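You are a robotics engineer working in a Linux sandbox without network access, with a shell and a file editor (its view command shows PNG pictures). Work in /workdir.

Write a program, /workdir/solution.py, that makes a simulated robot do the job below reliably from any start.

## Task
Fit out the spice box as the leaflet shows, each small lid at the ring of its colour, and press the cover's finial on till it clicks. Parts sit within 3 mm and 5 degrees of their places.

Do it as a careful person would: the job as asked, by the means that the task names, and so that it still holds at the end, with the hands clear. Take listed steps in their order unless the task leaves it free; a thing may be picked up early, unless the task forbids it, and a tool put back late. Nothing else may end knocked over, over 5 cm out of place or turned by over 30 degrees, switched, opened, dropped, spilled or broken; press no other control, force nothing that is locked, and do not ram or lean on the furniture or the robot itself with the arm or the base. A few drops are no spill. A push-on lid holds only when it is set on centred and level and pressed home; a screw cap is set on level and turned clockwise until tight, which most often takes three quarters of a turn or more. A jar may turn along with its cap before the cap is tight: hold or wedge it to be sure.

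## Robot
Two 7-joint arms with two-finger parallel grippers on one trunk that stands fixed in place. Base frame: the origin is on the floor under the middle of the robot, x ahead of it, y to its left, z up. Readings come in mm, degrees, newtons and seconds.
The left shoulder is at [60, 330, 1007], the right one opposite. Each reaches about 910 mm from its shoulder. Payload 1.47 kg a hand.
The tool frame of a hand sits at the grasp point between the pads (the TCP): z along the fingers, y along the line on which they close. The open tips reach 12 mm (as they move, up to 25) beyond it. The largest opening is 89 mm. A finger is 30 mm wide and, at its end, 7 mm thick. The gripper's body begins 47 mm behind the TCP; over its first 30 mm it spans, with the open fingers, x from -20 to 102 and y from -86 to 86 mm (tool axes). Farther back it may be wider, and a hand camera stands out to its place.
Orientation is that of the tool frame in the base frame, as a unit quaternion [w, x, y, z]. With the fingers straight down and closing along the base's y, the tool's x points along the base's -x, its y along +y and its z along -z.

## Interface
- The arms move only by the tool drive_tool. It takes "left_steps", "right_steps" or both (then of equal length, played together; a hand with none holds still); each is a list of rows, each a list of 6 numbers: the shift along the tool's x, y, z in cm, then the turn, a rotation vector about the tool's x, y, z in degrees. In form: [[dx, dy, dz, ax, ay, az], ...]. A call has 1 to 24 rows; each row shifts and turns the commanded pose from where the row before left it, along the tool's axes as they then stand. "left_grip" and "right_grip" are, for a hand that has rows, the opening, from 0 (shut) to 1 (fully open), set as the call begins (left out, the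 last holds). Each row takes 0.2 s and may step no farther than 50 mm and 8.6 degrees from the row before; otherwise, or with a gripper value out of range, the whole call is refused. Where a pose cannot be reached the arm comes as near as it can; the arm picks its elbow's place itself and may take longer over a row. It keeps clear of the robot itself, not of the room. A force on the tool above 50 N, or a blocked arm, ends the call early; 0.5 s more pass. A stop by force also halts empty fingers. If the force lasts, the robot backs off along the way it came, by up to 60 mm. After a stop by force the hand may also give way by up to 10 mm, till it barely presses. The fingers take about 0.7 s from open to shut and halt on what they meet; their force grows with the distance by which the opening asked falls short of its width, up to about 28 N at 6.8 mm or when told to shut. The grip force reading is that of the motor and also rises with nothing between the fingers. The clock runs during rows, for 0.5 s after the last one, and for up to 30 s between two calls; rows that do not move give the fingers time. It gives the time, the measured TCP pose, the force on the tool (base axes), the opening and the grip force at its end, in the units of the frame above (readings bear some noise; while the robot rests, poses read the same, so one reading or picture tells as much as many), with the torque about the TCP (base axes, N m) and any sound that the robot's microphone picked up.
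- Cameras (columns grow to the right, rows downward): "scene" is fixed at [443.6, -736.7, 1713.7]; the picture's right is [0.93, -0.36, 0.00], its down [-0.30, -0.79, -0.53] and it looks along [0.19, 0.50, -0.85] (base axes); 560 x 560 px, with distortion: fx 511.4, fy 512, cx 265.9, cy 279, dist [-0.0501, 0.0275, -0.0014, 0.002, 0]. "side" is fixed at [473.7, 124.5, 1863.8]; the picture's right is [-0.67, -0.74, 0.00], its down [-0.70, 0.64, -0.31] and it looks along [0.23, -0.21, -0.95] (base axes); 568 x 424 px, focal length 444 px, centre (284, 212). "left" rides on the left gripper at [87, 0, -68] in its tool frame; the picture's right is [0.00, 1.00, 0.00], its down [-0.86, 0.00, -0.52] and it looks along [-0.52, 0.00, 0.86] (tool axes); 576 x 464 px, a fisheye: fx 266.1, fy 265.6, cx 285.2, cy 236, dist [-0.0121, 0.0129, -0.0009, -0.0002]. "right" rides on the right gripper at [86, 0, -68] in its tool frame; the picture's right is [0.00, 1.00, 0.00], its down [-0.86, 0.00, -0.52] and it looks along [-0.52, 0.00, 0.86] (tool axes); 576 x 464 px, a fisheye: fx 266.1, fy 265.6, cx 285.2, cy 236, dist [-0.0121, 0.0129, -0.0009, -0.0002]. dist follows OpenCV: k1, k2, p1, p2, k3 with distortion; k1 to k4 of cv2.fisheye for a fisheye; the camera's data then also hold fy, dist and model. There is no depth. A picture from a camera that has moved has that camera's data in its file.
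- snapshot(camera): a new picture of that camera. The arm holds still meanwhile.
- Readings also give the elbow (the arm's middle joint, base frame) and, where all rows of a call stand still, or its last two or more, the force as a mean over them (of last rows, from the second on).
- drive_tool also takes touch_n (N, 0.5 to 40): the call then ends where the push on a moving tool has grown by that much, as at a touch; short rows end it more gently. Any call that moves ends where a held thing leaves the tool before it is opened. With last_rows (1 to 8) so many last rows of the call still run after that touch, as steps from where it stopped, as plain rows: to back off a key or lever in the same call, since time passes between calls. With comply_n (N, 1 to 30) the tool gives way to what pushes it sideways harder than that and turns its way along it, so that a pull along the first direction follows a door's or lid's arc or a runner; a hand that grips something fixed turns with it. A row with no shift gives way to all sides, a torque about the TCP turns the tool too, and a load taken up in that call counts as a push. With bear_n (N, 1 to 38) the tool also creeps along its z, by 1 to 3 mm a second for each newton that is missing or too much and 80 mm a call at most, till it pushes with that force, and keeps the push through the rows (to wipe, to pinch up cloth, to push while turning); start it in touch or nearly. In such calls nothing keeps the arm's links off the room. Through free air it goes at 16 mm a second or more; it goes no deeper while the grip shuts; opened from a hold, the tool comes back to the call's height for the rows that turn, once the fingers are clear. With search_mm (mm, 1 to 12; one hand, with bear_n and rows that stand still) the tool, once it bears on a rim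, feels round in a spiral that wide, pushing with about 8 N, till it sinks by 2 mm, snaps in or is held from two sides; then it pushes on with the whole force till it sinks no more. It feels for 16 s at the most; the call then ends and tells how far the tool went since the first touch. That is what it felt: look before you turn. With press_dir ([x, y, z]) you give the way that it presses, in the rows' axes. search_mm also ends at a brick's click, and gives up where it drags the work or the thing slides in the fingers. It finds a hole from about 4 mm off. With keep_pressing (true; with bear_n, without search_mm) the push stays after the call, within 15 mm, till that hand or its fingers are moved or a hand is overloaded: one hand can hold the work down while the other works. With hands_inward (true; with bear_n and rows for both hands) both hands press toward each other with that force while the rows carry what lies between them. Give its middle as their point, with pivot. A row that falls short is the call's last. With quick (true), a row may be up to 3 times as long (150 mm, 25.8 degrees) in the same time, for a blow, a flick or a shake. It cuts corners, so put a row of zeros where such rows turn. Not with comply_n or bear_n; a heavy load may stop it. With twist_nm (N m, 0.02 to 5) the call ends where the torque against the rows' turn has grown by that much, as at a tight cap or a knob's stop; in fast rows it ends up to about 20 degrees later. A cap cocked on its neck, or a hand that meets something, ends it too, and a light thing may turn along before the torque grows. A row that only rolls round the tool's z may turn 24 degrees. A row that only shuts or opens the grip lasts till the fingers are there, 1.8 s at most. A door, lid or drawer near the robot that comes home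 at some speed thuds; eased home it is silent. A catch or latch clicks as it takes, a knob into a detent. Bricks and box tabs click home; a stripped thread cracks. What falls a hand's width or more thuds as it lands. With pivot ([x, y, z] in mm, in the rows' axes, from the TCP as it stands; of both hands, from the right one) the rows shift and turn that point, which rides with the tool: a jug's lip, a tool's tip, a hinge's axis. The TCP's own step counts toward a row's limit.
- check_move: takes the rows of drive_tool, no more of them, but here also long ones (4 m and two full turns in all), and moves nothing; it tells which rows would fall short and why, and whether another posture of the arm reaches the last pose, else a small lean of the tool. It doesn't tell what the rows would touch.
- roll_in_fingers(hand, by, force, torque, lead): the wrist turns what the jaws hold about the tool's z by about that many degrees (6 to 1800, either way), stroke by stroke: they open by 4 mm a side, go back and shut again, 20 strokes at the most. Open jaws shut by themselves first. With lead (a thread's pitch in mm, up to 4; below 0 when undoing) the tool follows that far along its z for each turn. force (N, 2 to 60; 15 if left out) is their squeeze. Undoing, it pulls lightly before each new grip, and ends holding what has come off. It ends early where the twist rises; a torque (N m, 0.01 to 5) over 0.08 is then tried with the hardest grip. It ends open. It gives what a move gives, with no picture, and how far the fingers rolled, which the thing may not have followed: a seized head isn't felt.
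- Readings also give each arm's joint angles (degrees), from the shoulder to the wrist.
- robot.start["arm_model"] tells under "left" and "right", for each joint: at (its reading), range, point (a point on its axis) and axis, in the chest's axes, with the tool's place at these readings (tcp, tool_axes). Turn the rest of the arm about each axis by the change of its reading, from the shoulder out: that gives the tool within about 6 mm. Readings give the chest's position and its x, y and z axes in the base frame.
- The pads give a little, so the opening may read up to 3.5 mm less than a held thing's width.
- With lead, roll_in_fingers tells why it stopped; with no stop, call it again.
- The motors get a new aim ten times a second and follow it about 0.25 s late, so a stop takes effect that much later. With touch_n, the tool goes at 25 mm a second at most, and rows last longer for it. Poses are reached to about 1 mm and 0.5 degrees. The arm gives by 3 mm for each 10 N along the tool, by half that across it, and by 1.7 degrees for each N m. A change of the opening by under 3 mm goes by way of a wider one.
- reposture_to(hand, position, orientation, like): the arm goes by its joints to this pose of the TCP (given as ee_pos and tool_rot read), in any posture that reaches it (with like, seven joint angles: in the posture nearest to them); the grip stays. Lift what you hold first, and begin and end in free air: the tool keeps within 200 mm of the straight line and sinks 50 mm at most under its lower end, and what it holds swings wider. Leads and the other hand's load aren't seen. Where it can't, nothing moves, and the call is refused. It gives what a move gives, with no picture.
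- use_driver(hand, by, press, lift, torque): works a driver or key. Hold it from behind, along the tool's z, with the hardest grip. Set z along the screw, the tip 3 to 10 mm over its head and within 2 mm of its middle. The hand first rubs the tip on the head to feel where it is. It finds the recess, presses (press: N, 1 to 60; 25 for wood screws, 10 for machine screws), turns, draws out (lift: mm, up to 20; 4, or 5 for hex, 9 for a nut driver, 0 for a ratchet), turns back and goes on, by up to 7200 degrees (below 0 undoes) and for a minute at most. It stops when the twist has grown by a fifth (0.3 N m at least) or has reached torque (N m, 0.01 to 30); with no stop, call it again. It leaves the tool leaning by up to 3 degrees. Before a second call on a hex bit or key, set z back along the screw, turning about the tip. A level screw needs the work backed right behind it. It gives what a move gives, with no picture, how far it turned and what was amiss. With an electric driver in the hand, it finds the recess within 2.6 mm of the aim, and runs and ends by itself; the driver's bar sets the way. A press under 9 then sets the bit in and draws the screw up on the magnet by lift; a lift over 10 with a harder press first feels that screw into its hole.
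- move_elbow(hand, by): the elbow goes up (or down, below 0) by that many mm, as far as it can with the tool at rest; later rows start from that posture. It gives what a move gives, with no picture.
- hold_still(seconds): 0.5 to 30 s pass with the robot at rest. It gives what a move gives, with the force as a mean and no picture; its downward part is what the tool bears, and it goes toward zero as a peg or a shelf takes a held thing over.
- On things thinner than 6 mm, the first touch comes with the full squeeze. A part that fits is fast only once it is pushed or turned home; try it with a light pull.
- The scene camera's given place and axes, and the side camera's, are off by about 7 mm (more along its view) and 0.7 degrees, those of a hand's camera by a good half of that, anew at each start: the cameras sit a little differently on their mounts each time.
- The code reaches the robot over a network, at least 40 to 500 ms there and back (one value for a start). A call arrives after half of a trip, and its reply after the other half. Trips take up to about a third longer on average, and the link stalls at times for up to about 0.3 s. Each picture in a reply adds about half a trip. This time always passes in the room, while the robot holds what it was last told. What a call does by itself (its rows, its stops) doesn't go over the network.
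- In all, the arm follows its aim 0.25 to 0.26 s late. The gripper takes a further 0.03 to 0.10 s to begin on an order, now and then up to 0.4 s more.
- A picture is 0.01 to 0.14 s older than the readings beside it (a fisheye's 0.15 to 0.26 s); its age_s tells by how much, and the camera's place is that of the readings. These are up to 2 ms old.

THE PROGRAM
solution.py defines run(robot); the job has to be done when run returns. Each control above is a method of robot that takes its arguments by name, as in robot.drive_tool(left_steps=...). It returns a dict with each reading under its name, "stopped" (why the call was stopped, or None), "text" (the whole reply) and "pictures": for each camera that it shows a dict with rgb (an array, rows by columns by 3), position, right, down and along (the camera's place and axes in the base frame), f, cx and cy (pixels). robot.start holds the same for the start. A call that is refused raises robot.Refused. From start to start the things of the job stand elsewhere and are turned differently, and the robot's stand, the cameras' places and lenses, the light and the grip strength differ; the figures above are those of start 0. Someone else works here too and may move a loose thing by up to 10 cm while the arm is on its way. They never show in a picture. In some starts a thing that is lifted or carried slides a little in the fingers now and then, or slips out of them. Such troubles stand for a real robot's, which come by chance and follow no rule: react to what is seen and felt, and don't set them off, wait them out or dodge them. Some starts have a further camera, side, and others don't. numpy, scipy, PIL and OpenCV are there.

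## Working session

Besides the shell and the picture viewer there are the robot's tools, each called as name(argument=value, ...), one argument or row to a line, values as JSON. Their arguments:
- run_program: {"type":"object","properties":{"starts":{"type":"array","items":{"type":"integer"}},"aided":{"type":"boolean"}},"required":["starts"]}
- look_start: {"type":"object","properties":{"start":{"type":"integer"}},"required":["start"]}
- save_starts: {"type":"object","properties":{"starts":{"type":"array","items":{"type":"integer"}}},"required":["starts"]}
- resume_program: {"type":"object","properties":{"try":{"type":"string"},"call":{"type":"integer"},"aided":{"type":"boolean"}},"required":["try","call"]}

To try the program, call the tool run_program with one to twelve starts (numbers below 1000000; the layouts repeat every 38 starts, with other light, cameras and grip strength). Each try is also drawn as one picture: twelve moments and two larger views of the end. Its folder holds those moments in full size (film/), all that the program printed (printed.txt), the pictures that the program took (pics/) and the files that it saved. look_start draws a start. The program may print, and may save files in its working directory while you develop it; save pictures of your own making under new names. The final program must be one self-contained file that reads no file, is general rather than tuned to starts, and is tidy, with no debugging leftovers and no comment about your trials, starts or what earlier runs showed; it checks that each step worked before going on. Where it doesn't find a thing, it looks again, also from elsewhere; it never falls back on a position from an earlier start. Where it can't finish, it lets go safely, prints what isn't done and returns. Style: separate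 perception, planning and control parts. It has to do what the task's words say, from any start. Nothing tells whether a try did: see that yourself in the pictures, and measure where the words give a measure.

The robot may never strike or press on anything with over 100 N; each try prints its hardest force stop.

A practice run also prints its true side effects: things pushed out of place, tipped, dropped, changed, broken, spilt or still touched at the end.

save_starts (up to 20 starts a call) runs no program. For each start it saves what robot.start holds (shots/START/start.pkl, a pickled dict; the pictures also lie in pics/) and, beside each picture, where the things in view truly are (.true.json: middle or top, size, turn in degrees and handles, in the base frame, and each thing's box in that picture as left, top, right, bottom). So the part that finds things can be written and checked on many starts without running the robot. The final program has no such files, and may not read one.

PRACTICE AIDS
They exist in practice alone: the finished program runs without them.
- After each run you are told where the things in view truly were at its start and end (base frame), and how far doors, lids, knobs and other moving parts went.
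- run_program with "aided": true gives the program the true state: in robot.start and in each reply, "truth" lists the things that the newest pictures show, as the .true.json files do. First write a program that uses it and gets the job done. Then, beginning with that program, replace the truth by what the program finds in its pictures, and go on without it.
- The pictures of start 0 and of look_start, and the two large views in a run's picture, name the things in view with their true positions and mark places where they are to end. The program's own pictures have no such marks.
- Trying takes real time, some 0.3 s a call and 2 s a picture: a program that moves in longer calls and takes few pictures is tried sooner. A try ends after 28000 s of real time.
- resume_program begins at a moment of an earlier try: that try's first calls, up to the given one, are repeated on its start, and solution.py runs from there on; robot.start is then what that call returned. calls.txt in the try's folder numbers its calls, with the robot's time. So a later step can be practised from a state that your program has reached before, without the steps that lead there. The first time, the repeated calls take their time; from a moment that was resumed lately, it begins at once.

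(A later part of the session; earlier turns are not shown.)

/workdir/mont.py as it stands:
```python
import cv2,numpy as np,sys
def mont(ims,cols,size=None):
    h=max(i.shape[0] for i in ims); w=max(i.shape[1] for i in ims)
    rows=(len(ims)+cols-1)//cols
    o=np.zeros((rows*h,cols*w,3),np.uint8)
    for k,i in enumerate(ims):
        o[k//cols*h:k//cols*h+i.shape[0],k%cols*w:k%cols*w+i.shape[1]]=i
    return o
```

```bash
cd /workdir; ls runs; cut -c1-230 runs/005_start0/printed.txt
```

```text
003_start0
004_start0
005_start0
005_start7
8.8 go left [768.9 138.4 844.4] err [ 1.3  0.4 -0.3] [-0.15 -0.09 -0.1 ] F [0.1, -0.2, -0.1] open 88.8 q [-131.0, -52.5, 137.5, 87.2, 68.1, 25.7, -42.4] stop None
9.7 go left [768.9 138.4 844.4] err [ 1.2  0.5 -1.2] [-0.14  0.01 -0.11] F [0.0, -0.6, 0.6] open 88.8 q [-131.0, -52.6, 137.5, 87.3, 68.1, 25.7, -42.4] stop None
10.4 go left [768.9 138.4 844.4] err [ 1.2  0.5 -1.1] [-0.14  0.01 -0.11] F [0.1, 0.7, 0.0] open 88.8 q [-131.0, -52.6, 137.5, 87.3, 68.1, 25.7, -42.4] stop None
11.2 go left [768.9 138.4 844.4] err [ 1.2  0.5 -1.1] [-0.14  0.01 -0.11] F [-0.4, -0.2, -0.3] open 88.8 q [-131.0, -52.6, 137.5, 87.3, 68.1, 25.7, -42.4] stop None
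12.6 go left [818.7 137.9 794.4] err [-0.9  0.7  0.2] [-0.14 -0.06 -0.29] F [0.8, 0.3, 0.4] open 88.8 q [-138.6, -65.9, 139.0, 70.7, 68.5, 27.6, -37.6] stop None
14.3 go left [785.7 168.7 789.7] err [ 0.9 -0.  -0.4] [-0.14  0.13 -0.11] F [-0.2, -0.1, -0.8] open 88.8 q [-136.3, -59.6, 143.6, 82.6, 138.8, 14.7, -108.6] stop None
17.3 go left [781.9  34.1 824.4] err [-0.6  0.7 -0.6] [-0.09  0.09 -0.04] F [0.7, -0.2, -0.4] open 88.8 q [-123.4, -87.9, 97.2, 49.1, 59.9, 59.1, 44.8] stop None
20.6 go left [790.7 245.9 824.4] err [-1.9 -0.4 -0.7] [ 0.12 -0.23  0.08] F [0.2, -0.4, -0.7] open 88.8 q [-147.3, -64.1, 123.8, 73.9, 91.3, 66.6, -94.4] stop None
22.9 go left [735.9 147.3 811.8] err [-0.4 -0.1  0. ] [-0.09  0.06  0.04] F [-0.9, 0.0, -0.9] open 88.8 q [-123.9, -69.6, 111.5, 77.9, 73.1, 62.0, -32.7] stop None
24.5 go left [619.4 140.4 814.4] err [0.2 1.  1. ] [-0.05 -0.02  0.12] F [0.0, 0.9, 0.6] open 88.8 q [-95.8, -53.2, 112.5, 119.9, 103.9, 33.6, -68.1] stop None
26.2 go left [588.5 216.8 814.4] err [-0.5  0.4  0. ] [-0.1  -0.11  0.15] F [0.5, 0.1, 0.2] open 88.8 q [-93.7, -50.3, 108.1, 130.1, 108.8, 33.4, -73.6] stop None
28.9 go left [708.4 -43.3 810.4] err [ 0.8  1.9 -1.1] [ 0.06 -0.03  0.11] F [-1.1, 0.4, -0.1] open 88.8 q [-105.7, -70.2, 119.9, 85.7, 109.7, 30.4, -62.3] stop None
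31.9 go left [560. 250. 980.] err [-1.5  2.5  0.8] [ 0.12 -0.17  0.4 ] F [0.1, -0.4, 0.0] open 88.8 q [-69.2, -47.5, 73.3, 136.1, 70.1, 39.5, -36.8] stop None
34.5 go right [ 738.7 -157.9  844.4] err [-1.8  0.2  0.6] [ 0.1   0.19 -0.1 ] F [-0.3, 1.1, 0.4] open 88.9 q [-7.5, 38.9, 21.5, 100.2, -46.5, 11.1, 34.6] stop None
36.0 go right [ 789.7 -159.4  797.6] err [-0.6 -0.1  1.4] [ 0.01 -0.11  0.16] F [0.6, 0.3, -0.5] open 88.9 q [-6.0, 53.6, 24.0, 81.2, -41.5, 21.7, 25.8] stop None
38.0 go right [ 691.2 -240.1  810.4] err [-1.8 -2.  -1.1] [0.06 0.07 0.01] F [0.1, 0.3, 0.4] open 88.9 q [-55.8, 63.3, 60.1, 111.7, -47.8, 10.7, -28.0] stop None
40.9 go right [670.1 -47.8 814.4] err [ 0.3 -0.4  0.3] [ 0.06 -0.11  0.03] F [-0.7, -0.3, -0.2] open 88.9 q [69.1, 50.9, -46.4, 98.7, 8.3, 23.3, 56.1] stop None
43.1 go right [ 570.3 -112.6  784.4] err [ 0.4 -1.1  0. ] [-0.19 -0.1   0.21] F [0.1, 0.6, 0.1] open 88.9 q [30.6, 26.6, -11.9, 136.1, -19.5, -18.3, 18.7] stop None
45.1 go right [ 580.8 -225.9  784.4] err [ 0.3 -1.6  0.2] [0.12 0.1  0.13] F [-0.9, -0.4, -0.2] open 88.9 q [-63.1, 54.1, 61.0, 128.6, -61.7, 13.0, -14.6] stop None
47.5 go right [ 567.7 -330.   784.4] err [-0.7  1.2 -0.2] [ 0.11 -0.28  0.03] F [-0.3, 0.3, -0.6] open 88.9 q [10.4, 21.9, -13.5, 146.2, -13.6, -23.6, 13.8] stop None
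49.4 go right [ 588.6 -452.7  784.4] err [2.2 0.5 1.1] [-0.05 -0.15 -0.19] F [-0.1, -0.6, -0.3] open 88.9 q [-4.5, 25.4, -12.4, 138.4, -17.6, -19.4, 17.7] stop None
51.7 go right [ 611.6 -575.3  784.4] err [-0.8 -1.   0. ] [-0.1  -0.1   0.13] F [0.2, 0.3, -0.4] open 88.9 q [-90.6, 66.8, 65.2, 109.9, -51.6, 28.5, -35.4] stop None
53.8 go right [ 686.7 -427.9  790.4] err [-0.6 -0.2  0. ] [-0.05 -0.05  0.29] F [-0.9, 0.6, -0.7] open 88.9 q [0.9, 38.2, -14.7, 122.6, -17.6, -26.6, 20.7] stop None
55.5 go right [ 788.  -425.8  844.4] err [-1.9 -0.3 -0.2] [ 0.15 -0.25  0.09] F [0.5, 0.0, -0.1] open 88.9 q [-17.7, 42.1, 10.4, 93.3, -22.3, 10.6, 16.1] stop None
57.9 go right [ 678.3 -587.3  772. ] err [-1.1  0.4  0.3] [-0.1   0.18  0.05] F [-0.5, 0.7, -0.2] open 88.9 q [-73.3, 61.5, 50.8, 102.2, -30.9, 12.4, -39.4] stop None
60.2 go right [ 700. -560.  900.] err [-0.6 -0.5  0.6] [ 0.01 -0.25 -0.23] F [0.0, -0.6, 0.5] open 88.9 q [-41.2, 33.6, 26.1, 92.2, -22.3, 38.2, 14.0] stop None
62.1 go right [ 640. -680.  820.] err [1.2 0.1 1.3] [-0.25 -0.05 -0.13] F [0.4, 0.2, 0.4] open 88.9 q [-42.8, 52.5, 19.8, 65.3, -17.5, 64.8, 7.3] stop None
63.6 go right [ 640. -680.  775.] err [0.2 0.3 0.9] [-0.25 -0.05 -0.13] F [-0.2, 0.0, -0.4] open 88.9 q [-43.6, 56.2, 20.7, 66.9, -20.0, 60.1, 8.6] stop None
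66.9 go right [ 640. -680.  745.] err [-0.5 -0.9  7.5] [-0.25 -0.05 -0.02] F [-0.1, 0.2, 0.1] open 88.9 q [-43.4, 58.3, 20.0, 67.0, -20.3, 57.8, 8.5] stop stopped in row 14 (right hand): the force on the tool changed by as much as
TOUCH 0 1.0 88.9 [ 639.5 -680.9  752.5] [-0.1, 0.2, 0.1]
clock: 66.9
left_ee_pos: [559.0, 251.9, 980.8]
left_tool_rot: [-0.002, 0.953, 0.003, 0.302]
left_force: [0.5, -0.2, 0.7]
left_moment: [0.01, -0.01, -0.02]
left_opening: 88.8
left_grip_force: 0.1
left_joint angles: [-69.1, -47.2, 73.4, 136.0, 69.8, 39.1, -36.6]
left_elbow: [33.9, 119.8, 1215.0]
right_ee_pos: [639.5, -680.9, 752.5]
right_tool_rot: [0.002, 0.966, -0.259, 0.001]
right_force: [-0.1, 0.2, 0.1]
right_moment: [0.06, 0.01, 0.04]
right_opening: 88.9
right_grip_force: 0.1
right_joint angles: [-43.4, 58.3, 20.0, 67.0, -20.3, 57.8, 8.5]
right_elbow: [270.9, -502.7, 1115.9]
right joints allow a turn about the tool's z of: [190.0, -200.0]
chest position: [-0.0, -0.0, 1007.0]
chest axes: [[1.0, 0.0, 0.0], [0.0, 1.0, 0.0], [0.0, 0.0, 1.0]]
stopped in row 14 (right hand): the force on the tool changed by as much as was asked; the commanded pose now lies on the row's line, as far along as the tool got
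   rest [ 639.7 -679.7  752.5] [-0.3, 0.8, -0.3]
69.4 go right [ 640. -680.  820.] err [ 0.1 -1.1  0.7] [-0.25 -0.05 -0.13] F [-0.3, -0.5, 0.2] open 88.9 q [-43.3, 52.7, 20.6, 65.4, -18.2, 64.7, 7.5] stop None
71.0 go right [ 640. -680.  820.] err [ 0.1 -1.1  0.7] [-0.25 -0.05 -0.13] F [-0.2, -0.1, 0.6] open 48.9 q [-43.3, 52.7, 20.6, 65.3, -18.2, 64.7, 7.5] stop None
72.5 go right [ 640. -680.  775.] err [ 0.5 -0.3  0. ] [-0.25 -0.05 -0.13] F [0.3, 0.2, 0.1] open 48.9 q [-42.8, 56.1, 19.4, 66.8, -18.8, 59.8, 8.0] stop None
74.6 go right [ 640. -680.  745.] err [-0.8 -0.3 17.9] [-0.25 -0.05 -0.13] F [-0.2, 0.5, 0.4] open 48.9 q [-42.8, 57.0, 19.0, 67.1, -18.9, 58.6, 8.0] stop stopped in row 8 (right hand): the force on the tool changed by as much as 
TOUCH 0 0.55 48.9 [ 639.2 -680.3  762.9] [-0.2, 0.5, 0.4]
   rest [ 639.4 -680.3  763. ] [0.1, -0.2, 0.2]
77.2 go right [ 640. -680.  820.] err [ 0.   0.7 -1. ] [-0.25 -0.05 -0.13] F [0.4, -0.2, -0.8] open 48.9 q [-42.7, 52.3, 19.5, 66.1, -17.3, 64.1, 7.2] stop None
78.9 go right [ 640. -680.  820.] err [ 0.   0.7 -1. ] [-0.25 -0.05 -0.13] F [-0.3, 0.3, -0.3] open 22.1 q [-42.7, 52.3, 19.5, 66.0, -17.3, 64.1, 7.2] stop None
80.4 go right [ 640. -680.  775.] err [ 1.1 -0.9 -0.8] [-0.25 -0.05 -0.13] F [-0.4, 0.4, 0.3] open 22.1 q [-42.2, 56.2, 18.3, 66.4, -17.8, 59.7, 7.5] stop None
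82.5 go right [ 640. -680.  745.] err [-0.1 -0.3 20.4] [-0.25 -0.05 -0.13] F [-0.1, -0.6, 0.3] open 22.1 q [-42.2, 56.7, 18.1, 67.0, -17.9, 58.7, 7.5] stop stopped in row 8 (right hand): the force on the tool changed by as much as
TOUCH 0 0.25 22.1 [ 639.9 -680.3  765.4] [-0.1, -0.6, 0.3]
   rest [ 640.  -680.3  765.4] [1.1, -0.5, 0.5]
85.0 go right [ 640. -680.  820.] err [0.2 1.5 0. ] [-0.25 -0.05 -0.02] F [-0.6, 0.2, 0.7] open 22.1 q [-42.1, 52.0, 18.5, 66.2, -16.4, 64.0, 6.9] stop None
86.6 go right [ 640. -680.  820.] err [0.2 1.5 0. ] [-0.25 -0.05 -0.13] F [-0.9, 0.7, 0.6] open 0.0 q [-42.1, 52.0, 18.5, 66.2, -16.4, 64.0, 6.9] stop None
88.0 go right [ 640. -680.  775.] err [ 0.1  0.6 -0.2] [-0.25 -0.05 -0.13] F [0.1, 0.6, -0.6] open 0.0 q [-41.7, 55.6, 17.4, 67.2, -16.9, 59.3, 7.1] stop None
90.0 go right [ 640. -680.  745.] err [ 0.2  0.4 19.4] [-0.25 -0.05 -0.02] F [0.6, 0.5, 0.5] open 0.0 q [-41.5, 56.6, 17.1, 67.1, -17.0, 58.4, 7.2] stop stopped in row 7 (right hand): the force on the tool changed by as much as wa
TOUCH 0 0.0 0.0 [ 640.2 -679.6  764.4] [0.6, 0.5, 0.5]
   rest [ 640.3 -679.6  764.4] [0.0, 0.2, 0.9]
92.6 go right [ 640. -680.  820.] err [1.4 0.3 0. ] [-0.25 -0.05 -0.02] F [-0.9, 0.0, -0.2] open 0.0 q [-41.4, 52.2, 17.5, 65.5, -15.5, 64.2, 6.4] stop None
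94.7 go right [ 640. -680.  820.] err [0.3 0.2 0.2] [-0.06 -0.05  0.08] F [0.6, -0.1, -0.5] open 49.3 q [-40.1, 36.3, 6.6, 108.0, -25.9, 1.0, 19.7] stop None
96.2 go right [ 640. -680.  775.] err [ 0.2 -0.5 -0.1] [-0.17 -0.02  0.05] F [-0.4, 0.5, 0.2] open 49.3 q [-36.5, 42.2, 1.9, 106.6, -26.0, -4.2, 21.0] stop None
98.0 go right [ 640. -680.  745.] err [ 0.1 -0.2 22.3] [-0.03 -0.06 -0.02] F [1.0, 0.8, 0.8] open 49.3 q [-35.9, 43.2, 1.2, 106.3, -25.9, -5.0, 21.2] stop stopped in row 6 (right hand): the force on the tool changed by as much as 
TOUCH 35 0.55 49.3 [ 640.1 -680.2  767.3] [1.0, 0.8, 0.8]
   rest [ 640.1 -680.2  767.3] [-0.1, 0.2, 0.5]
100.5 go right [ 640. -680.  820.] err [ 0.2 -0.2  0.5] [-0.06 -0.05  0.08] F [-0.6, -0.5, -0.3] open 49.3 q [-40.1, 36.2, 6.5, 108.1, -25.3, 1.0, 19.1] stop None
102.3 go right [ 640. -680.  820.] err [ 0.2 -0.2  0.5] [-0.06 -0.05  0.08] F [-0.2, -0.4, -0.3] open 13.2 q [-40.1, 36.2, 6.5, 108.1, -25.3, 1.0, 19.1] stop None
103.7 go right [ 640. -680.  775.] err [ 1.  -0.4  0.6] [-0.06 -0.05  0.08] F [0.3, -0.1, 0.1] open 13.2 q [-36.4, 42.2, 2.0, 106.5, -25.4, -4.1, 20.5] stop None
105.4 go right [ 640. -680.  745.] err [ 0.9  0.2 24.2] [-0.06 -0.05  0.08] F [0.3, -0.8, 0.7] open 13.2 q [-35.8, 43.0, 1.3, 106.4, -25.2, -4.8, 20.6] stop stopped in row 5 (right hand): the force on the tool changed by as much a
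TOUCH 35 0.15 13.2 [ 640.9 -679.8  769.2] [0.3, -0.8, 0.7]
   rest [ 640.9 -679.8  769.3] [0.4, 0.1, 0.6]
107.9 go right [ 640. -680.  820.] err [1.1 0.9 0.2] [-0.06 -0.05  0.08] F [0.0, 0.9, 0.3] open 13.2 q [-39.6, 36.2, 6.2, 108.1, -24.6, 0.9, 18.7] stop None
109.5 go right [ 640. -680.  820.] err [-0.3  0.1 -0.2] [-0.19 -0.12  0.08] F [0.4, 0.9, -0.8] open 49.2 q [-28.0, 38.1, -8.4, 113.3, -23.3, -17.9, 22.5] stop None
110.9 go right [ 640. -680.  775.] err [-0.2  0.7 -0.7] [-0.19 -0.12  0.08] F [-0.6, 1.4, 0.6] open 49.2 q [-25.7, 45.2, -10.8, 111.3, -20.4, -22.9, 21.8] stop None
112.8 go right [ 640. -680.  745.] err [-0.4 -0.3 21.9] [-0.08 -0.14  0.12] F [-0.3, 0.7, 1.0] open 49.2 q [-25.7, 46.4, -10.8, 110.7, -20.1, -23.5, 21.7] stop stopped in row 7 (right hand): the force on the tool changed by as muc
TOUCH 45 0.55 49.2 [ 639.6 -680.3  766.9] [-0.3, 0.7, 1.0]
   rest [ 639.6 -679.8  766.9] [-0.3, -0.2, 0.6]
115.3 go right [ 640. -680.  820.] err [-0.7 -1.3  0.3] [-0.19 -0.12  0.08] F [0.5, -0.4, 0.2] open 49.2 q [-28.5, 38.1, -7.9, 113.2, -23.0, -17.8, 22.0] stop None
```

```bash
cd /workdir; cat > vis0.py <<'E'
import numpy as np,cv2,pickle
from scipy.spatial.transform import Rotation as Rot
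from scipy.optimize import least_squares
from scipy.ndimage import map_coordinates, gaussian_filter1d
from mont import mont
class View:
    def __init__(s,pic,corr=None):
        s.pic=pic; s.rgb=pic['rgb']; s.p0=np.array(pic['position'],float)
        A=np.c_[pic['right'],pic['down'],pic['along']]; u,_,vt=np.linalg.svd(A); s.A0=u@vt
        s.set(np.zeros(6) if corr is None else corr)
    def set(s,c):
        s.p=s.p0+s.A0@c[:3]; s.A=s.A0@Rot.from_rotvec(np.radians(c[3:6])).as_matrix(); return s
    def project(s,P):
        q=(np.asarray(P,float)-s.p)@s.A; r=np.hypot(q[...,0],q[...,1])+1e-9; t=np.arctan2(r,q[...,2]); k=s.pic['dist']; t2=t*t
        d=t*(1+t2*(k[0]+t2*(k[1]+t2*(k[2]+t2*k[3]))))/r
        return np.stack([s.pic['f']*q[...,0]*d+s.pic['cx'],s.pic['fy']*q[...,1]*d+s.pic['cy']],-1)
    def ray(s,uv):
        uv=np.asarray(uv,float); x=(uv[...,0]-s.pic['cx'])/s.pic['f']; y=(uv[...,1]-s.pic['cy'])/s.pic['fy']; d=np.hypot(x,y)+1e-12; t=d.copy(); k=s.pic['dist']
        for _ in range(6): t2=t*t; t=d/(1+t2*(k[0]+t2*(k[1]+t2*(k[2]+t2*k[3]))))
        return np.stack([np.sin(t)*x/d,np.sin(t)*y/d,np.cos(t)],-1)@s.A.T
    def hit(s,uv,z):
        r=s.ray(uv); return s.p+r*((z-s.p[2])/r[...,2])[...,None]
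    def sample(s,P):
        uv=s.project(P).astype(np.float32); return cv2.remap(s.rgb,uv[...,0],uv[...,1],cv2.INTER_CUBIC)
    def plan(s,c,z,half,res):
        g=np.arange(-half,half+1e-6,res); X,Y=np.meshgrid(c[0]-g,c[1]-g,indexing='ij')
        return s.sample(np.stack([X,Y,np.full_like(X,z)],-1))
def circ(c,r,n=90):
    a=np.arange(n)*2*np.pi/n; return np.array(c,float)+r*np.c_[np.cos(a),np.sin(a),0*a]
def load(run):
    L=pickle.load(open(f'runs/{run}/log.pkl','rb'))
    return [(tag,cam,r['pictures'][cam],r,last) for tag,cam,r,last in L]
def save(f,im): cv2.imwrite(f,im[...,::-1])
E
python3 -c "
from vis0 import *
L=load('005_start0')
for i,(tag,cam,pic,r,last) in enumerate(L):
    v=View(pic); R=Rot.from_quat(np.roll(last[cam+'_tool_rot'],-1)).as_matrix()
    if i in (0,1,2,9,10): print(i,tag,cam,(R.T@(v.p-last[cam+'_ee_pos'])).round(2),(R.T@v.A).round(3).T.tolist())
save('v/a.png',mont([View(L[i][2]).plan((873,129),756,105,0.4) for i in range(6)],3))
save('v/b.png',mont([cv2.resize(L[i][2]['rgb'],None,fx=1,fy=1) for i in range(21,27)],3))
"
```

```text
0 cal left [ 86.17   0.4  -68.  ] [[-0.0, 1.0, -0.001], [-0.855, -0.001, -0.519], [-0.519, 0.001, 0.855]]
1 cal left [ 86.41   0.79 -68.46] [[0.0, 1.0, 0.002], [-0.856, 0.001, -0.517], [-0.517, -0.001, 0.856]]
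2 cal left [ 86.63   0.43 -68.74] [[-0.002, 1.0, -0.0], [-0.856, -0.002, -0.517], [-0.517, -0.001, 0.856]]
9 box right [ 85.6    0.73 -69.44] [[-0.001, 1.0, 0.001], [-0.857, 0.0, -0.516], [-0.516, -0.001, 0.857]]
10 box right [ 85.65   0.8  -69.39] [[-0.001, 1.0, 0.0], [-0.856, -0.001, -0.517], [-0.517, -0.001, 0.856]]
```

View /workdir/v/a.png

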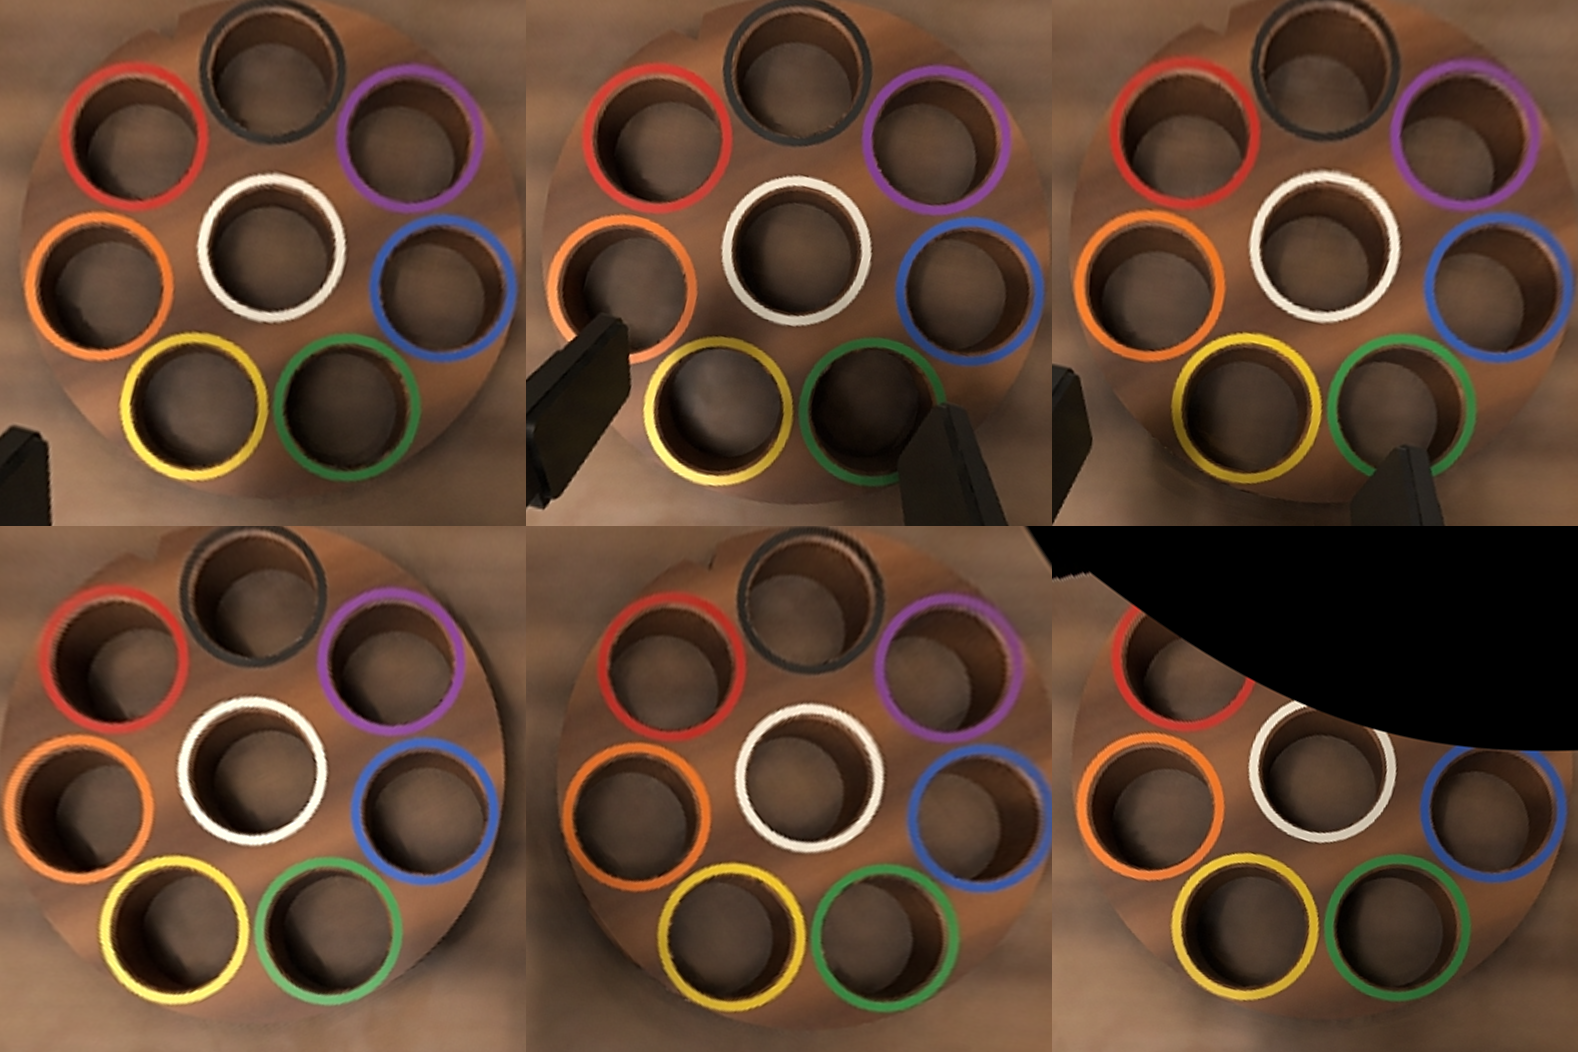

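View /workdir/v/b.png

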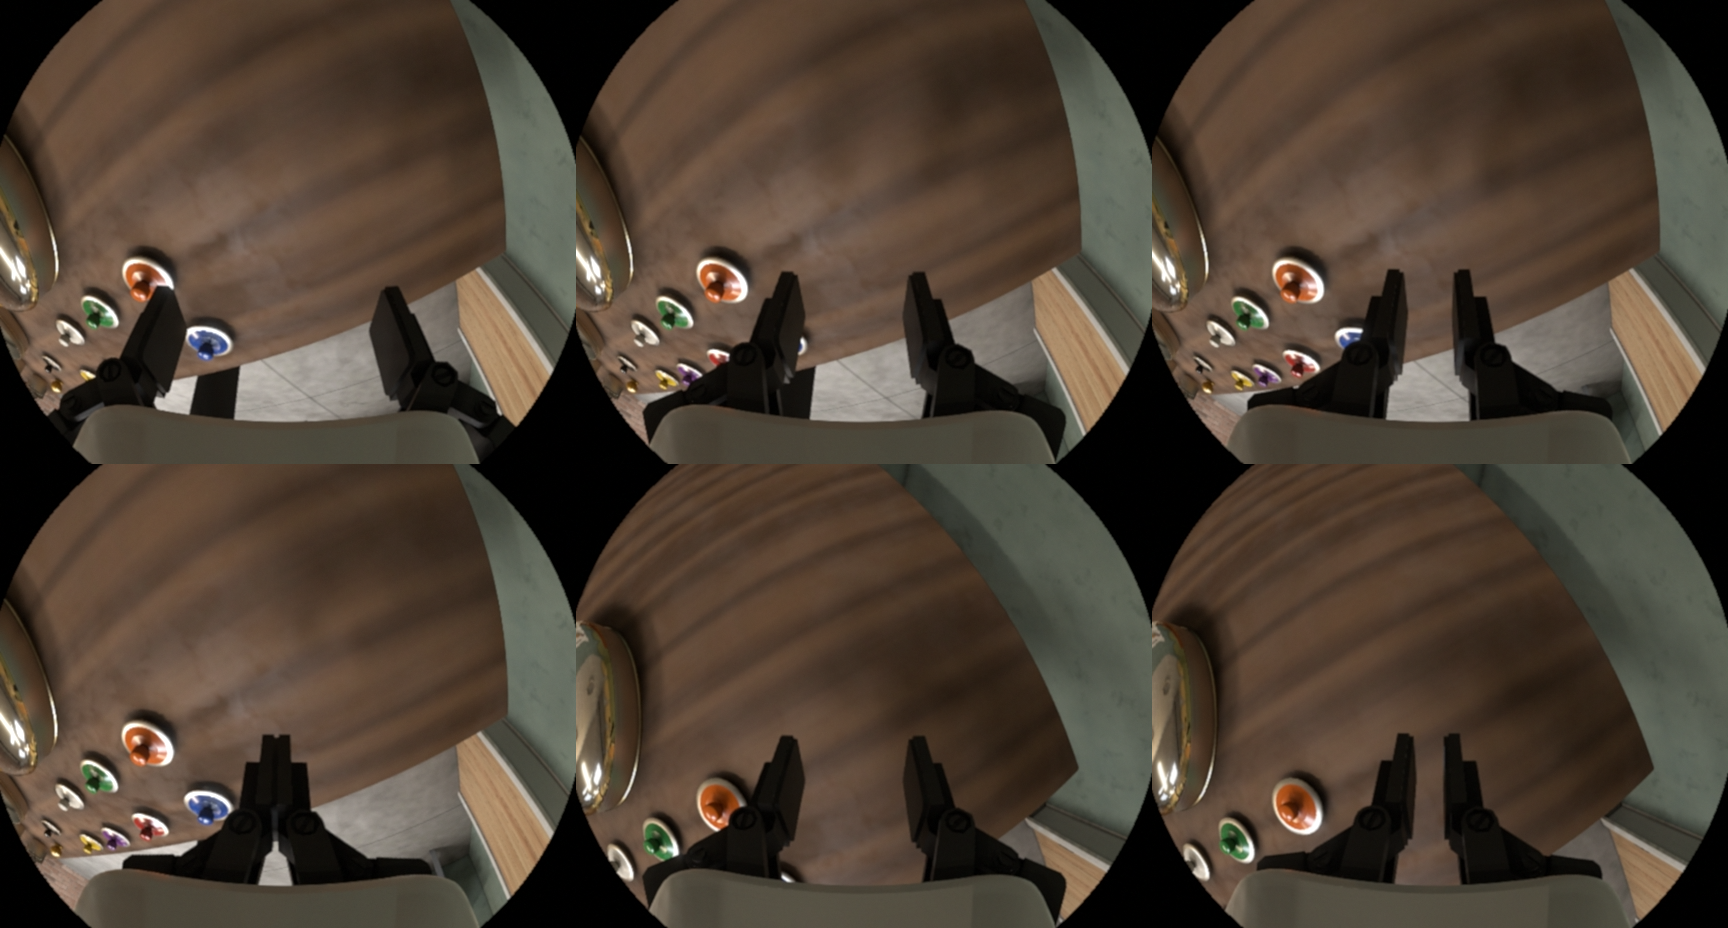

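```bash
cd /workdir; cat > cal0.py <<'E'
from vis0 import *
np.set_printoptions(suppress=True,precision=2,linewidth=150)
for run in ('005_start0','005_start7'):
  L=load(run)
  for h in ('left','right'):
    rows=[];rhs=[];rots=[]
    for tag,cam,pic,r,last in L:
        if cam!=h: continue
        v=View(pic); R=Rot.from_quat(np.roll(last[cam+'_tool_rot'],-1)).as_matrix()
        rows.append(np.c_[R,np.eye(3)]); rhs.append(v.p-last[cam+'_ee_pos']); rots.append(R.T@v.A)
    x=np.linalg.lstsq(np.vstack(rows),np.concatenate(rhs),rcond=None)[0]
    res=(np.vstack(rows)@x-np.concatenate(rhs)).reshape(-1,3)
    m=Rot.from_matrix(rots).mean()
    print(run,h,x,'res',np.linalg.norm(res,axis=1), 'rot',np.degrees((Rot.from_matrix(rots)*m.inv()).magnitude()).max())
E
python3 cal0.py
cat > cal1.py <<'E'
from vis0 import *
np.set_printoptions(suppress=True,precision=2,linewidth=150)
def edges(v,c,r,w,n=72,step=0.1):
    a=np.arange(n)*2*np.pi/n; s=np.arange(-w,w+1e-6,step); d=np.c_[np.cos(a),np.sin(a),0*a]
    P=np.array(c)+d[:,None]*(r+s)[None,:,None]; uv=v.project(P)
    im=np.stack([map_coordinates(v.rgb[...,k].astype(float),[uv[...,1],uv[...,0]],order=3) for k in range(3)],-1)
    g=np.linalg.norm(gaussian_filter1d(im,2,axis=1,order=1),axis=-1)/step
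    k=g.argmax(1); ok=(k>2)&(k<len(s)-3)&(g.max(1)>15)
    return uv[np.arange(n),k][ok]
for run,c0,yaw in (('005_start0',(873,129),-64),('005_start7',(805,124),-65)):
    L=load(run); V=[View(l[2]) for l in L[:6]]
    def holes(x):
        a=np.radians(x[9]+90+np.arange(7)*360/7+360/14)
        return np.r_[[x[6:9]],x[6:9]+x[10]*np.c_[np.cos(a),np.sin(a),0*a]]
    # per view start
    x=np.r_[np.zeros(6),c0,756,yaw,70,29.7]
    E=None
    for it,w in enumerate((5,3,2,1.5,1.2)):
        E=[]
        for v in V:
            v.set(x[:6])
            for k,c in enumerate(holes(x)):
                if it==0:
                    best=max(((len(e),dx,dy) for dx in range(-6,7,2) for dy in range(-6,7,2) for e in [edges(v,c+[dx,dy,0],x[11],1.2,24,0.2)]),key=lambda t:t[0]) if k==0 else best
                    E.append((v,k,edges(v,c+[best[1],best[2],0],x[11],2.0)))
                else: E.append((v,k,edges(v,c,x[11],w)))
        def f(x):
            H=holes(x); o=[]
            for v in V: v.set(x[:6])
            for v,k,uv in E: o.append(np.linalg.norm(v.hit(uv,x[8])-H[k],axis=1)-x[11])
            return np.concatenate(o)
        r=least_squares(f,x,loss='cauchy',f_scale=0.3); x=r.x
        print(run,x,np.median(abs(r.fun)),len(r.fun))
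    J=r.jac; print('sd',np.sqrt(np.diag(np.linalg.inv(J.T@J)))*0.2)
    for v in V:
        def g(y):
            H=holes(x)+[y[0],y[1],y[2]]
            return np.concatenate([np.linalg.norm(v.hit(uv,H[0,2])-H[k],axis=1)-x[11] for vv,k,uv in E if vv is v])
        rr=least_squares(g,np.zeros(3),loss='cauchy',f_scale=0.3); print('  view',rr.x,np.median(abs(rr.fun)))
    np.save(f'v/{run}_left.npy',x)
E
python3 cal1.py
```

```text
005_start0 left [ 87.14  -0.24 -68.34  -0.7   -0.33  -0.24] res [0.62 0.54 0.19 0.14 0.42 0.28 0.18 0.19 0.2 ] rot 0.12532620555336577
005_start0 right [ 86.26  -0.05 -67.48  -1.28  -0.9    1.21] res [0.3  0.3  0.3  0.25 0.55 0.38 0.17 0.17 0.45 1.07 0.11 0.17 0.15 0.17 0.17 0.08 0.3  0.11 0.24] rot 0.13273921853237353
005_start7 left [ 86.66  -0.08 -67.75   0.1   -0.51   0.4 ] res [0.19 0.45 0.1  0.36 0.26 0.55 0.53 0.29 0.25] rot 0.1206740807443663
005_start7 right [ 86.51   0.1  -67.76   0.91  -0.86   0.72] res [0.13 0.22 0.26 0.27 0.32 0.13 0.19 0.04 0.21 0.22 0.33 0.19 0.43 0.22 0.11 0.29 0.14 0.26 0.12] rot 0.1352796058726528
005_start0 [ -3.91   4.88   5.75  -0.17   0.25   0.62 872.8  130.25 754.89 -65.18  68.55  28.67] 0.32578464184236466 2890
005_start0 [ -2.46   4.25   6.24  -0.25   0.24   0.23 872.82 129.12 755.51 -64.85  68.18  28.45] 0.2097553538992578 3225
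005_start0 [ -2.32   4.19   6.25  -0.27   0.21   0.24 872.81 129.06 755.47 -64.85  68.17  28.47] 0.19063874155447635 3222
005_start0 [ -2.34   4.19   6.25  -0.27   0.21   0.24 872.81 129.07 755.48 -64.85  68.17  28.46] 0.19849136816162982 3219
005_start0 [ -2.33   4.2    6.25  -0.27   0.21   0.24 872.81 129.07 755.47 -64.86  68.18  28.47] 0.19866968429415977 3215
sd [0.05 0.04 0.04 0.01 0.01 0.01 0.02 0.02 0.06 0.02 0.02 0.01]
  view [-0.48 -0.69  0.08] 0.07469202053206381
  view [-0.16 -0.09  0.34] 0.06902304106372625
  view [ 0.09  0.27 -0.23] 0.13246509783850513
  view [ 0.2   0.12 -0.13] 0.09807883631169645
  view [ 0.24 -0.15 -0.16] 0.10741326116182393
  view [-0.04  0.13 -0.28] 0.06327548791674253
005_start7 [  0.59   0.18   0.39   1.17   0.9   -2.   805.36 118.33 753.56 -63.14  70.98  29.41] 1.2122338555276428 1999
005_start7 [  0.69  -1.07  -0.77   0.74   0.59  -1.45 806.62 120.88 756.2  -63.87  69.02  27.64] 0.9476904425956434 2569
005_start7 [ -0.4   -2.27  -0.58   0.17   0.65  -0.95 806.66 122.32 756.04 -64.37  68.4   27.07] 0.7870932567529891 2883
005_start7 [ -1.3   -2.28  -0.76  -0.26   0.57  -0.4  805.62 123.84 754.86 -64.98  68.45  26.85] 0.6067282354086387 2986
005_start7 [ -0.18  -1.4   -0.86  -0.2    0.27  -0.34 804.84 123.75 753.92 -65.14  68.39  26.72] 0.44919050829906126 2943
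sd [0.09 0.09 0.07 0.03 0.02 0.02 0.06 0.06 0.1  0.02 0.04 0.02]
  view [-0.08 -0.12  0.21] 0.443632348609178
  view [0.05 0.41 0.12] 0.3630509149726677
  view [ 0.35 -0.43  0.16] 0.4138420583862832
  view [ 0.11 -0.07  1.37] 0.613610437777151
  view [-0.1   0.02 -0.19] 0.4142066317736308
  view [0.18 0.07 0.23] 0.4470126033133113
```

```bash
cd /workdir; cat > m1.py <<'E'
from vis0 import *
x=np.load('v/005_start0_left.npy'); L=load('005_start0')
def V(i): return View(L[i][2],x[:6])
def zoom(v,c,half,circles,S=520):
    uv=v.project(np.array(c,float)); r=half*266/np.linalg.norm(v.p-c); s=S/2/r
    M=np.array([[s,0,S/2-s*uv[0]],[0,s,S/2-s*uv[1]]]); im=cv2.warpAffine(v.rgb,M,(S,S),flags=cv2.INTER_CUBIC)
    im=(255*(im/255.)**0.75).astype(np.uint8)
    for cc,rr in circles:
        for p in v.project(circ(cc,rr,36))*s+M[:,2]: cv2.circle(im,(int(p[0]*16),int(p[1]*16)),16,(0,255,255),-1,cv2.LINE_AA,4)
    return im
if __name__=='__main__':
    c=x[6:9].copy(); c[2]=756
    ims=[zoom(V(1),c,35,[(c,28.5),(c,23.5),(c-[0,0,16],23.5)]),zoom(V(2),c,35,[(c,28.5),(c,23.5),(c-[0,0,16],23.5)])]
    for i,p in ((6,(684,172)),(6,(699,72)),(7,(661,248)),(7,(699,72))):
        c=np.r_[p,776.]; ims.append(zoom(V(i),c-[0,0,15],42,[(c,23),(c-[0,0,36],22)]))
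    save('v/a.png',mont(ims,3))
E
python3 m1.py
```

```text
(no output)
```

View /workdir/v/a.png

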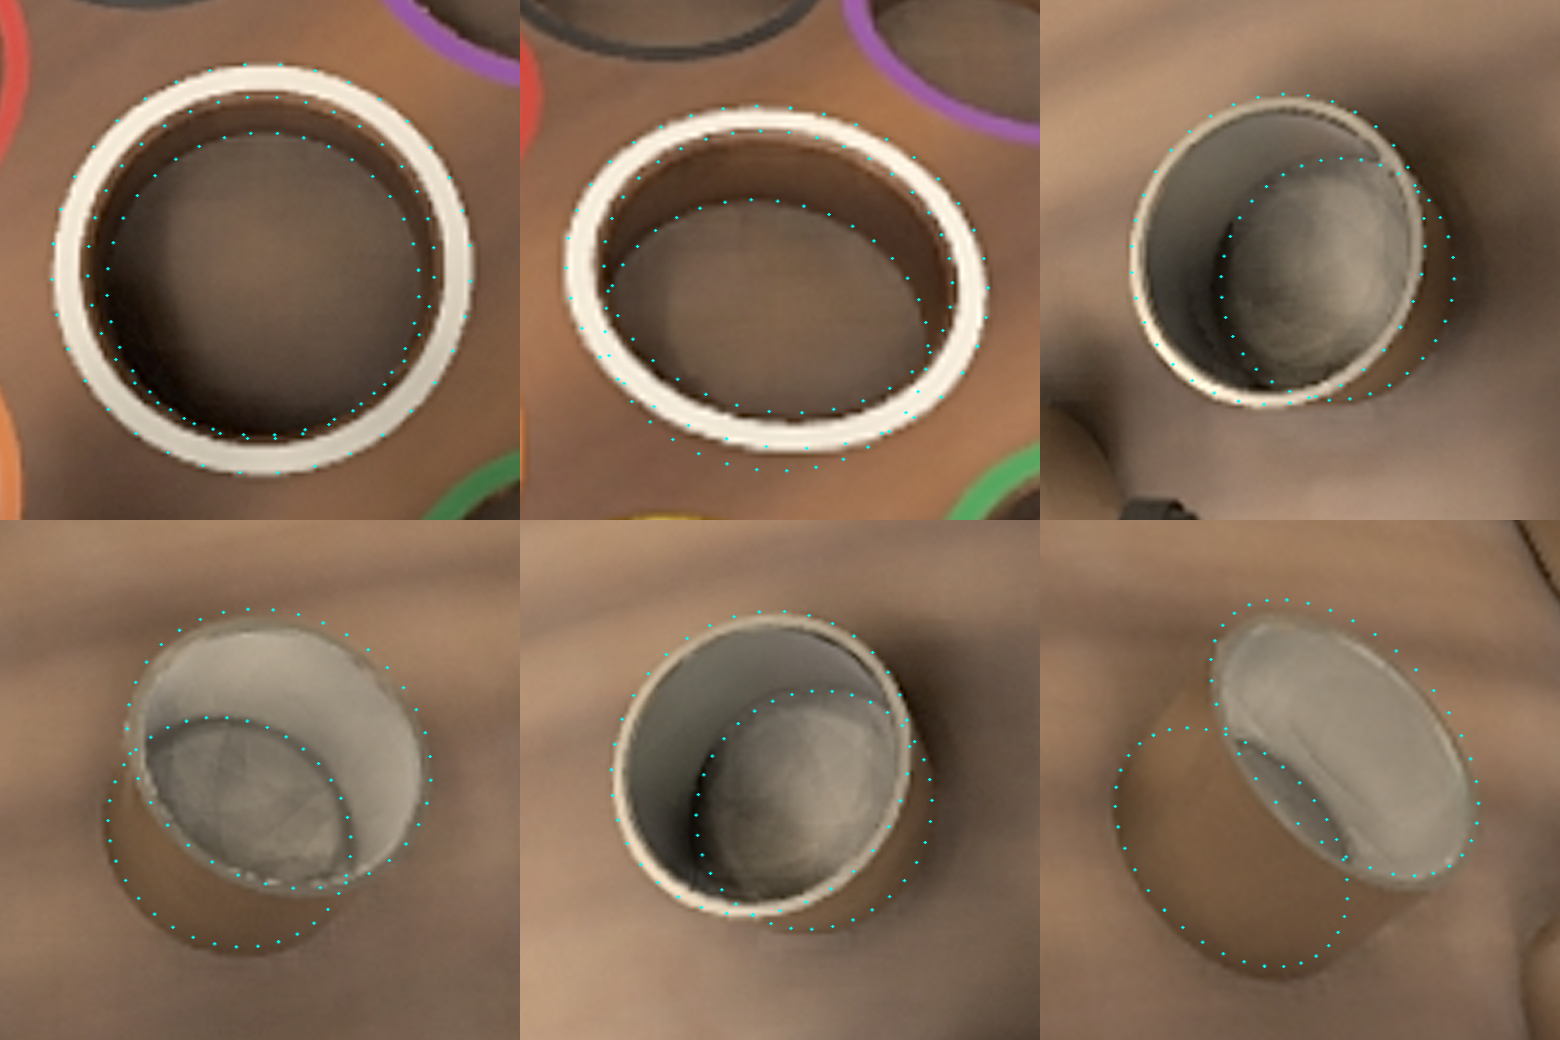

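```bash
cd /workdir; cat > m2.py <<'E'
from vis0 import *
import json,glob
np.set_printoptions(suppress=True,precision=2,linewidth=150)
# reading-vs-camera bias at the starts
D=[]
for s in range(38):
    d=pickle.load(open(f'shots/{s}/start.pkl','rb')); row=[]
    for h in('left','right'):
        v=View(d['pictures'][h]); R=Rot.from_quat(np.roll(d[h+'_tool_rot'],-1)).as_matrix()
        row+=list(v.p-R@[86.6,0,-68]-d[h+'_ee_pos'])
    D.append(row)
D=np.array(D); print(D.mean(0),D.std(0)); print(D[[0,7]])
def prof(v,c,r0,r1,n=72,step=0.1):
    a=np.arange(n)*2*np.pi/n; s=np.arange(r0,r1,step); d=np.c_[np.cos(a),np.sin(a),0*a]
    P=np.array(c)+d[:,None]*s[None,:,None]; im=v.sample(P).astype(float)
    return s,d,np.linalg.norm(gaussian_filter1d(im,3,axis=1,order=1),axis=-1)/step,v.project(P)
def fit(v,c,r,w):
    c=np.array(c,float)
    for ww,st in((w,0.5),(1,0.2),(0.4,0.1)):
        s,d,g,uv=prof(v,c,r-1.5*ww-2,r+1.5*ww+2); g=g/(g.max(1,keepdims=True)+10)
        o=np.arange(-ww,ww+1e-6,st); X,Y=np.meshgrid(o,o); sh=np.c_[X.ravel(),Y.ravel()]
        k=np.round((r+sh@d[:,:2].T-s[0])/0.1).astype(int); sc=g[np.arange(len(d)),k].mean(1); c[:2]+=sh[sc.argmax()]
    return c,sc.max()
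def edges(v,c,r,w):
    s,d,g,uv=prof(v,c,r-w,r+w); k=g.argmax(1); ok=(k>1)&(k<len(s)-2)&(g.max(1)>8); return uv[np.arange(len(d)),k][ok]
L=load('005_start0')
T={t['name']:t['centre'] for t in json.load(open('shots/0/pics/000_scene.true.json'))['things']}
obs=[(15,'yellow cup lid'),(15,'white cup lid'),(16,'green cup lid'),(16,'white cup lid'),(16,'orange cup lid'),(17,'orange cup lid'),(17,'green cup lid'),(19,'green cup lid'),(19,'white cup lid'),(20,'green cup lid'),(14,'yellow cup lid'),(9,'spice box'),(10,'spice box'),(11,'spice box'),(12,'spice box')]
x=np.r_[np.zeros(6),749,18.7,99.5]
for it in range(5):
    E=[]
    for i,n in obs:
        v=View(L[i][2],x[:6]); box='box' in n; c=np.r_[T[n][:2],770 if box else x[6]]; r=x[8] if box else x[7]
        c2,sc=fit(v,c,r,7 if it==0 else 2)
        if sc>0.25: E.append((v,n,edges(v,c2,r,1.5)))
        if it==4: print(i,n,c2-c,round(sc,2))
    def f(x):
        o=[]
        for v,n,uv in E:
            v.set(x[:6]); box='box' in n; c=np.r_[T[n][:2],770 if box else x[6]]
            o.append(np.linalg.norm(v.hit(uv,c[2])-c,axis=1)-(x[8] if box else x[7]))
        return np.concatenate(o)
    r=least_squares(f,x,loss='cauchy',f_scale=0.5); x=r.x; print(x,np.median(abs(r.fun)))
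np.save('v/005_start0_right.npy',x)
E
python3 m2.py
```

```text
[0.11 0.02 0.31 0.2  0.01 0.52] [0.39 0.36 0.32 1.14 1.03 0.21]
[[-0.5  -0.3   0.6  -1.2  -0.67  0.4 ]
 [ 0.3  -0.3   0.4   0.8  -0.7   0.2 ]]
[  3.93  -2.33   0.3   -0.21  -0.21   0.01 747.91  18.91  99.29] 0.41182429837225065
[  4.47  -2.27  -0.16  -0.16  -0.38  -0.04 748.38  18.93  99.62] 0.37075323838758933
[  4.43  -2.25  -0.12  -0.14  -0.37  -0.03 748.38  18.93  99.61] 0.3644608063787729
[  4.47  -2.23  -0.15  -0.14  -0.38  -0.03 748.39  18.94  99.62] 0.38534233672084994
15 yellow cup lid [-0.4 -0.1  0. ] 0.66
15 white cup lid [-0.5 -0.1  0. ] 0.89
16 green cup lid [ 0.6 -0.9  0. ] 0.72
16 white cup lid [-0.1 -0.4  0. ] 0.74
16 orange cup lid [ 0.1 -0.1  0. ] 0.76
17 orange cup lid [-0.2  0.5  0. ] 0.79
17 green cup lid [0.2 0.3 0. ] 0.83
19 green cup lid [0.  0.1 0. ] 0.35
19 white cup lid [ 0.7 -1.7  0. ] 0.18
20 green cup lid [-0.6 -0.1  0. ] 0.86
14 yellow cup lid [-1.2  1.   0. ] 0.73
9 spice box [ 0.3 -0.7  0. ] 0.59
10 spice box [ 0.6 -0.4  0. ] 0.44
11 spice box [-0.7  0.   0. ] 0.57
12 spice box [-0.1 -0.4  0. ] 0.59
[  4.42  -2.26  -0.13  -0.15  -0.36  -0.03 748.38  18.93  99.61] 0.3687791049417939
```

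```bash
cd /workdir; cat > m3.py <<'E'
from m1 import *
xr=np.load('v/005_start0_right.npy')
L4=load('004_start0')
def W(i,LL=L): return View(LL[i][2],xr[:6] if LL[i][1]=='right' else x[:6])
def tri(obs):
    A=np.zeros((3,3));b=np.zeros(3)
    for v,uv in obs:
        d=v.ray(np.array(uv,float)); M=np.eye(3)-np.outer(d,d); A+=M; b+=M@v.p
    return np.linalg.solve(A,b)
if __name__=='__main__':
    g=np.array([657,-479,0.]); lid=lambda g:[(g+[0,0,748.4],18.9),(g+[0,0,746],23.5),(g+[0,0,765],6.5)]
    ims=[zoom(W(i),g+[0,0,752],30,lid(g)) for i in (16,17)]
    g=np.array([568,-285,0.]); ims.append(zoom(W(6,L4),g+[0,0,752],30,lid(g)))
    p=tri([(W(2,L4),(280,221)),(W(3,L4),(246.5,144))]); print(p)
    ims+=[zoom(v,p-[0,0,10],22,[]) for v in (W(18),W(19),W(20))]
    f=tri([(W(6,L4),(265,207)),(W(5,L4),(252,302)),(W(9,L4),(552,235))]); print(f)
    ims+=[zoom(v,f-[0,0,12],22,[]) for v in (W(13),W(14),W(8))]
    save('v/a.png',mont(ims,3))
E
python3 m3.py
```

```text
[ 811.48982491 -431.52693844  809.81281203]
[570.25507396 -94.46048758 763.20357687]
```

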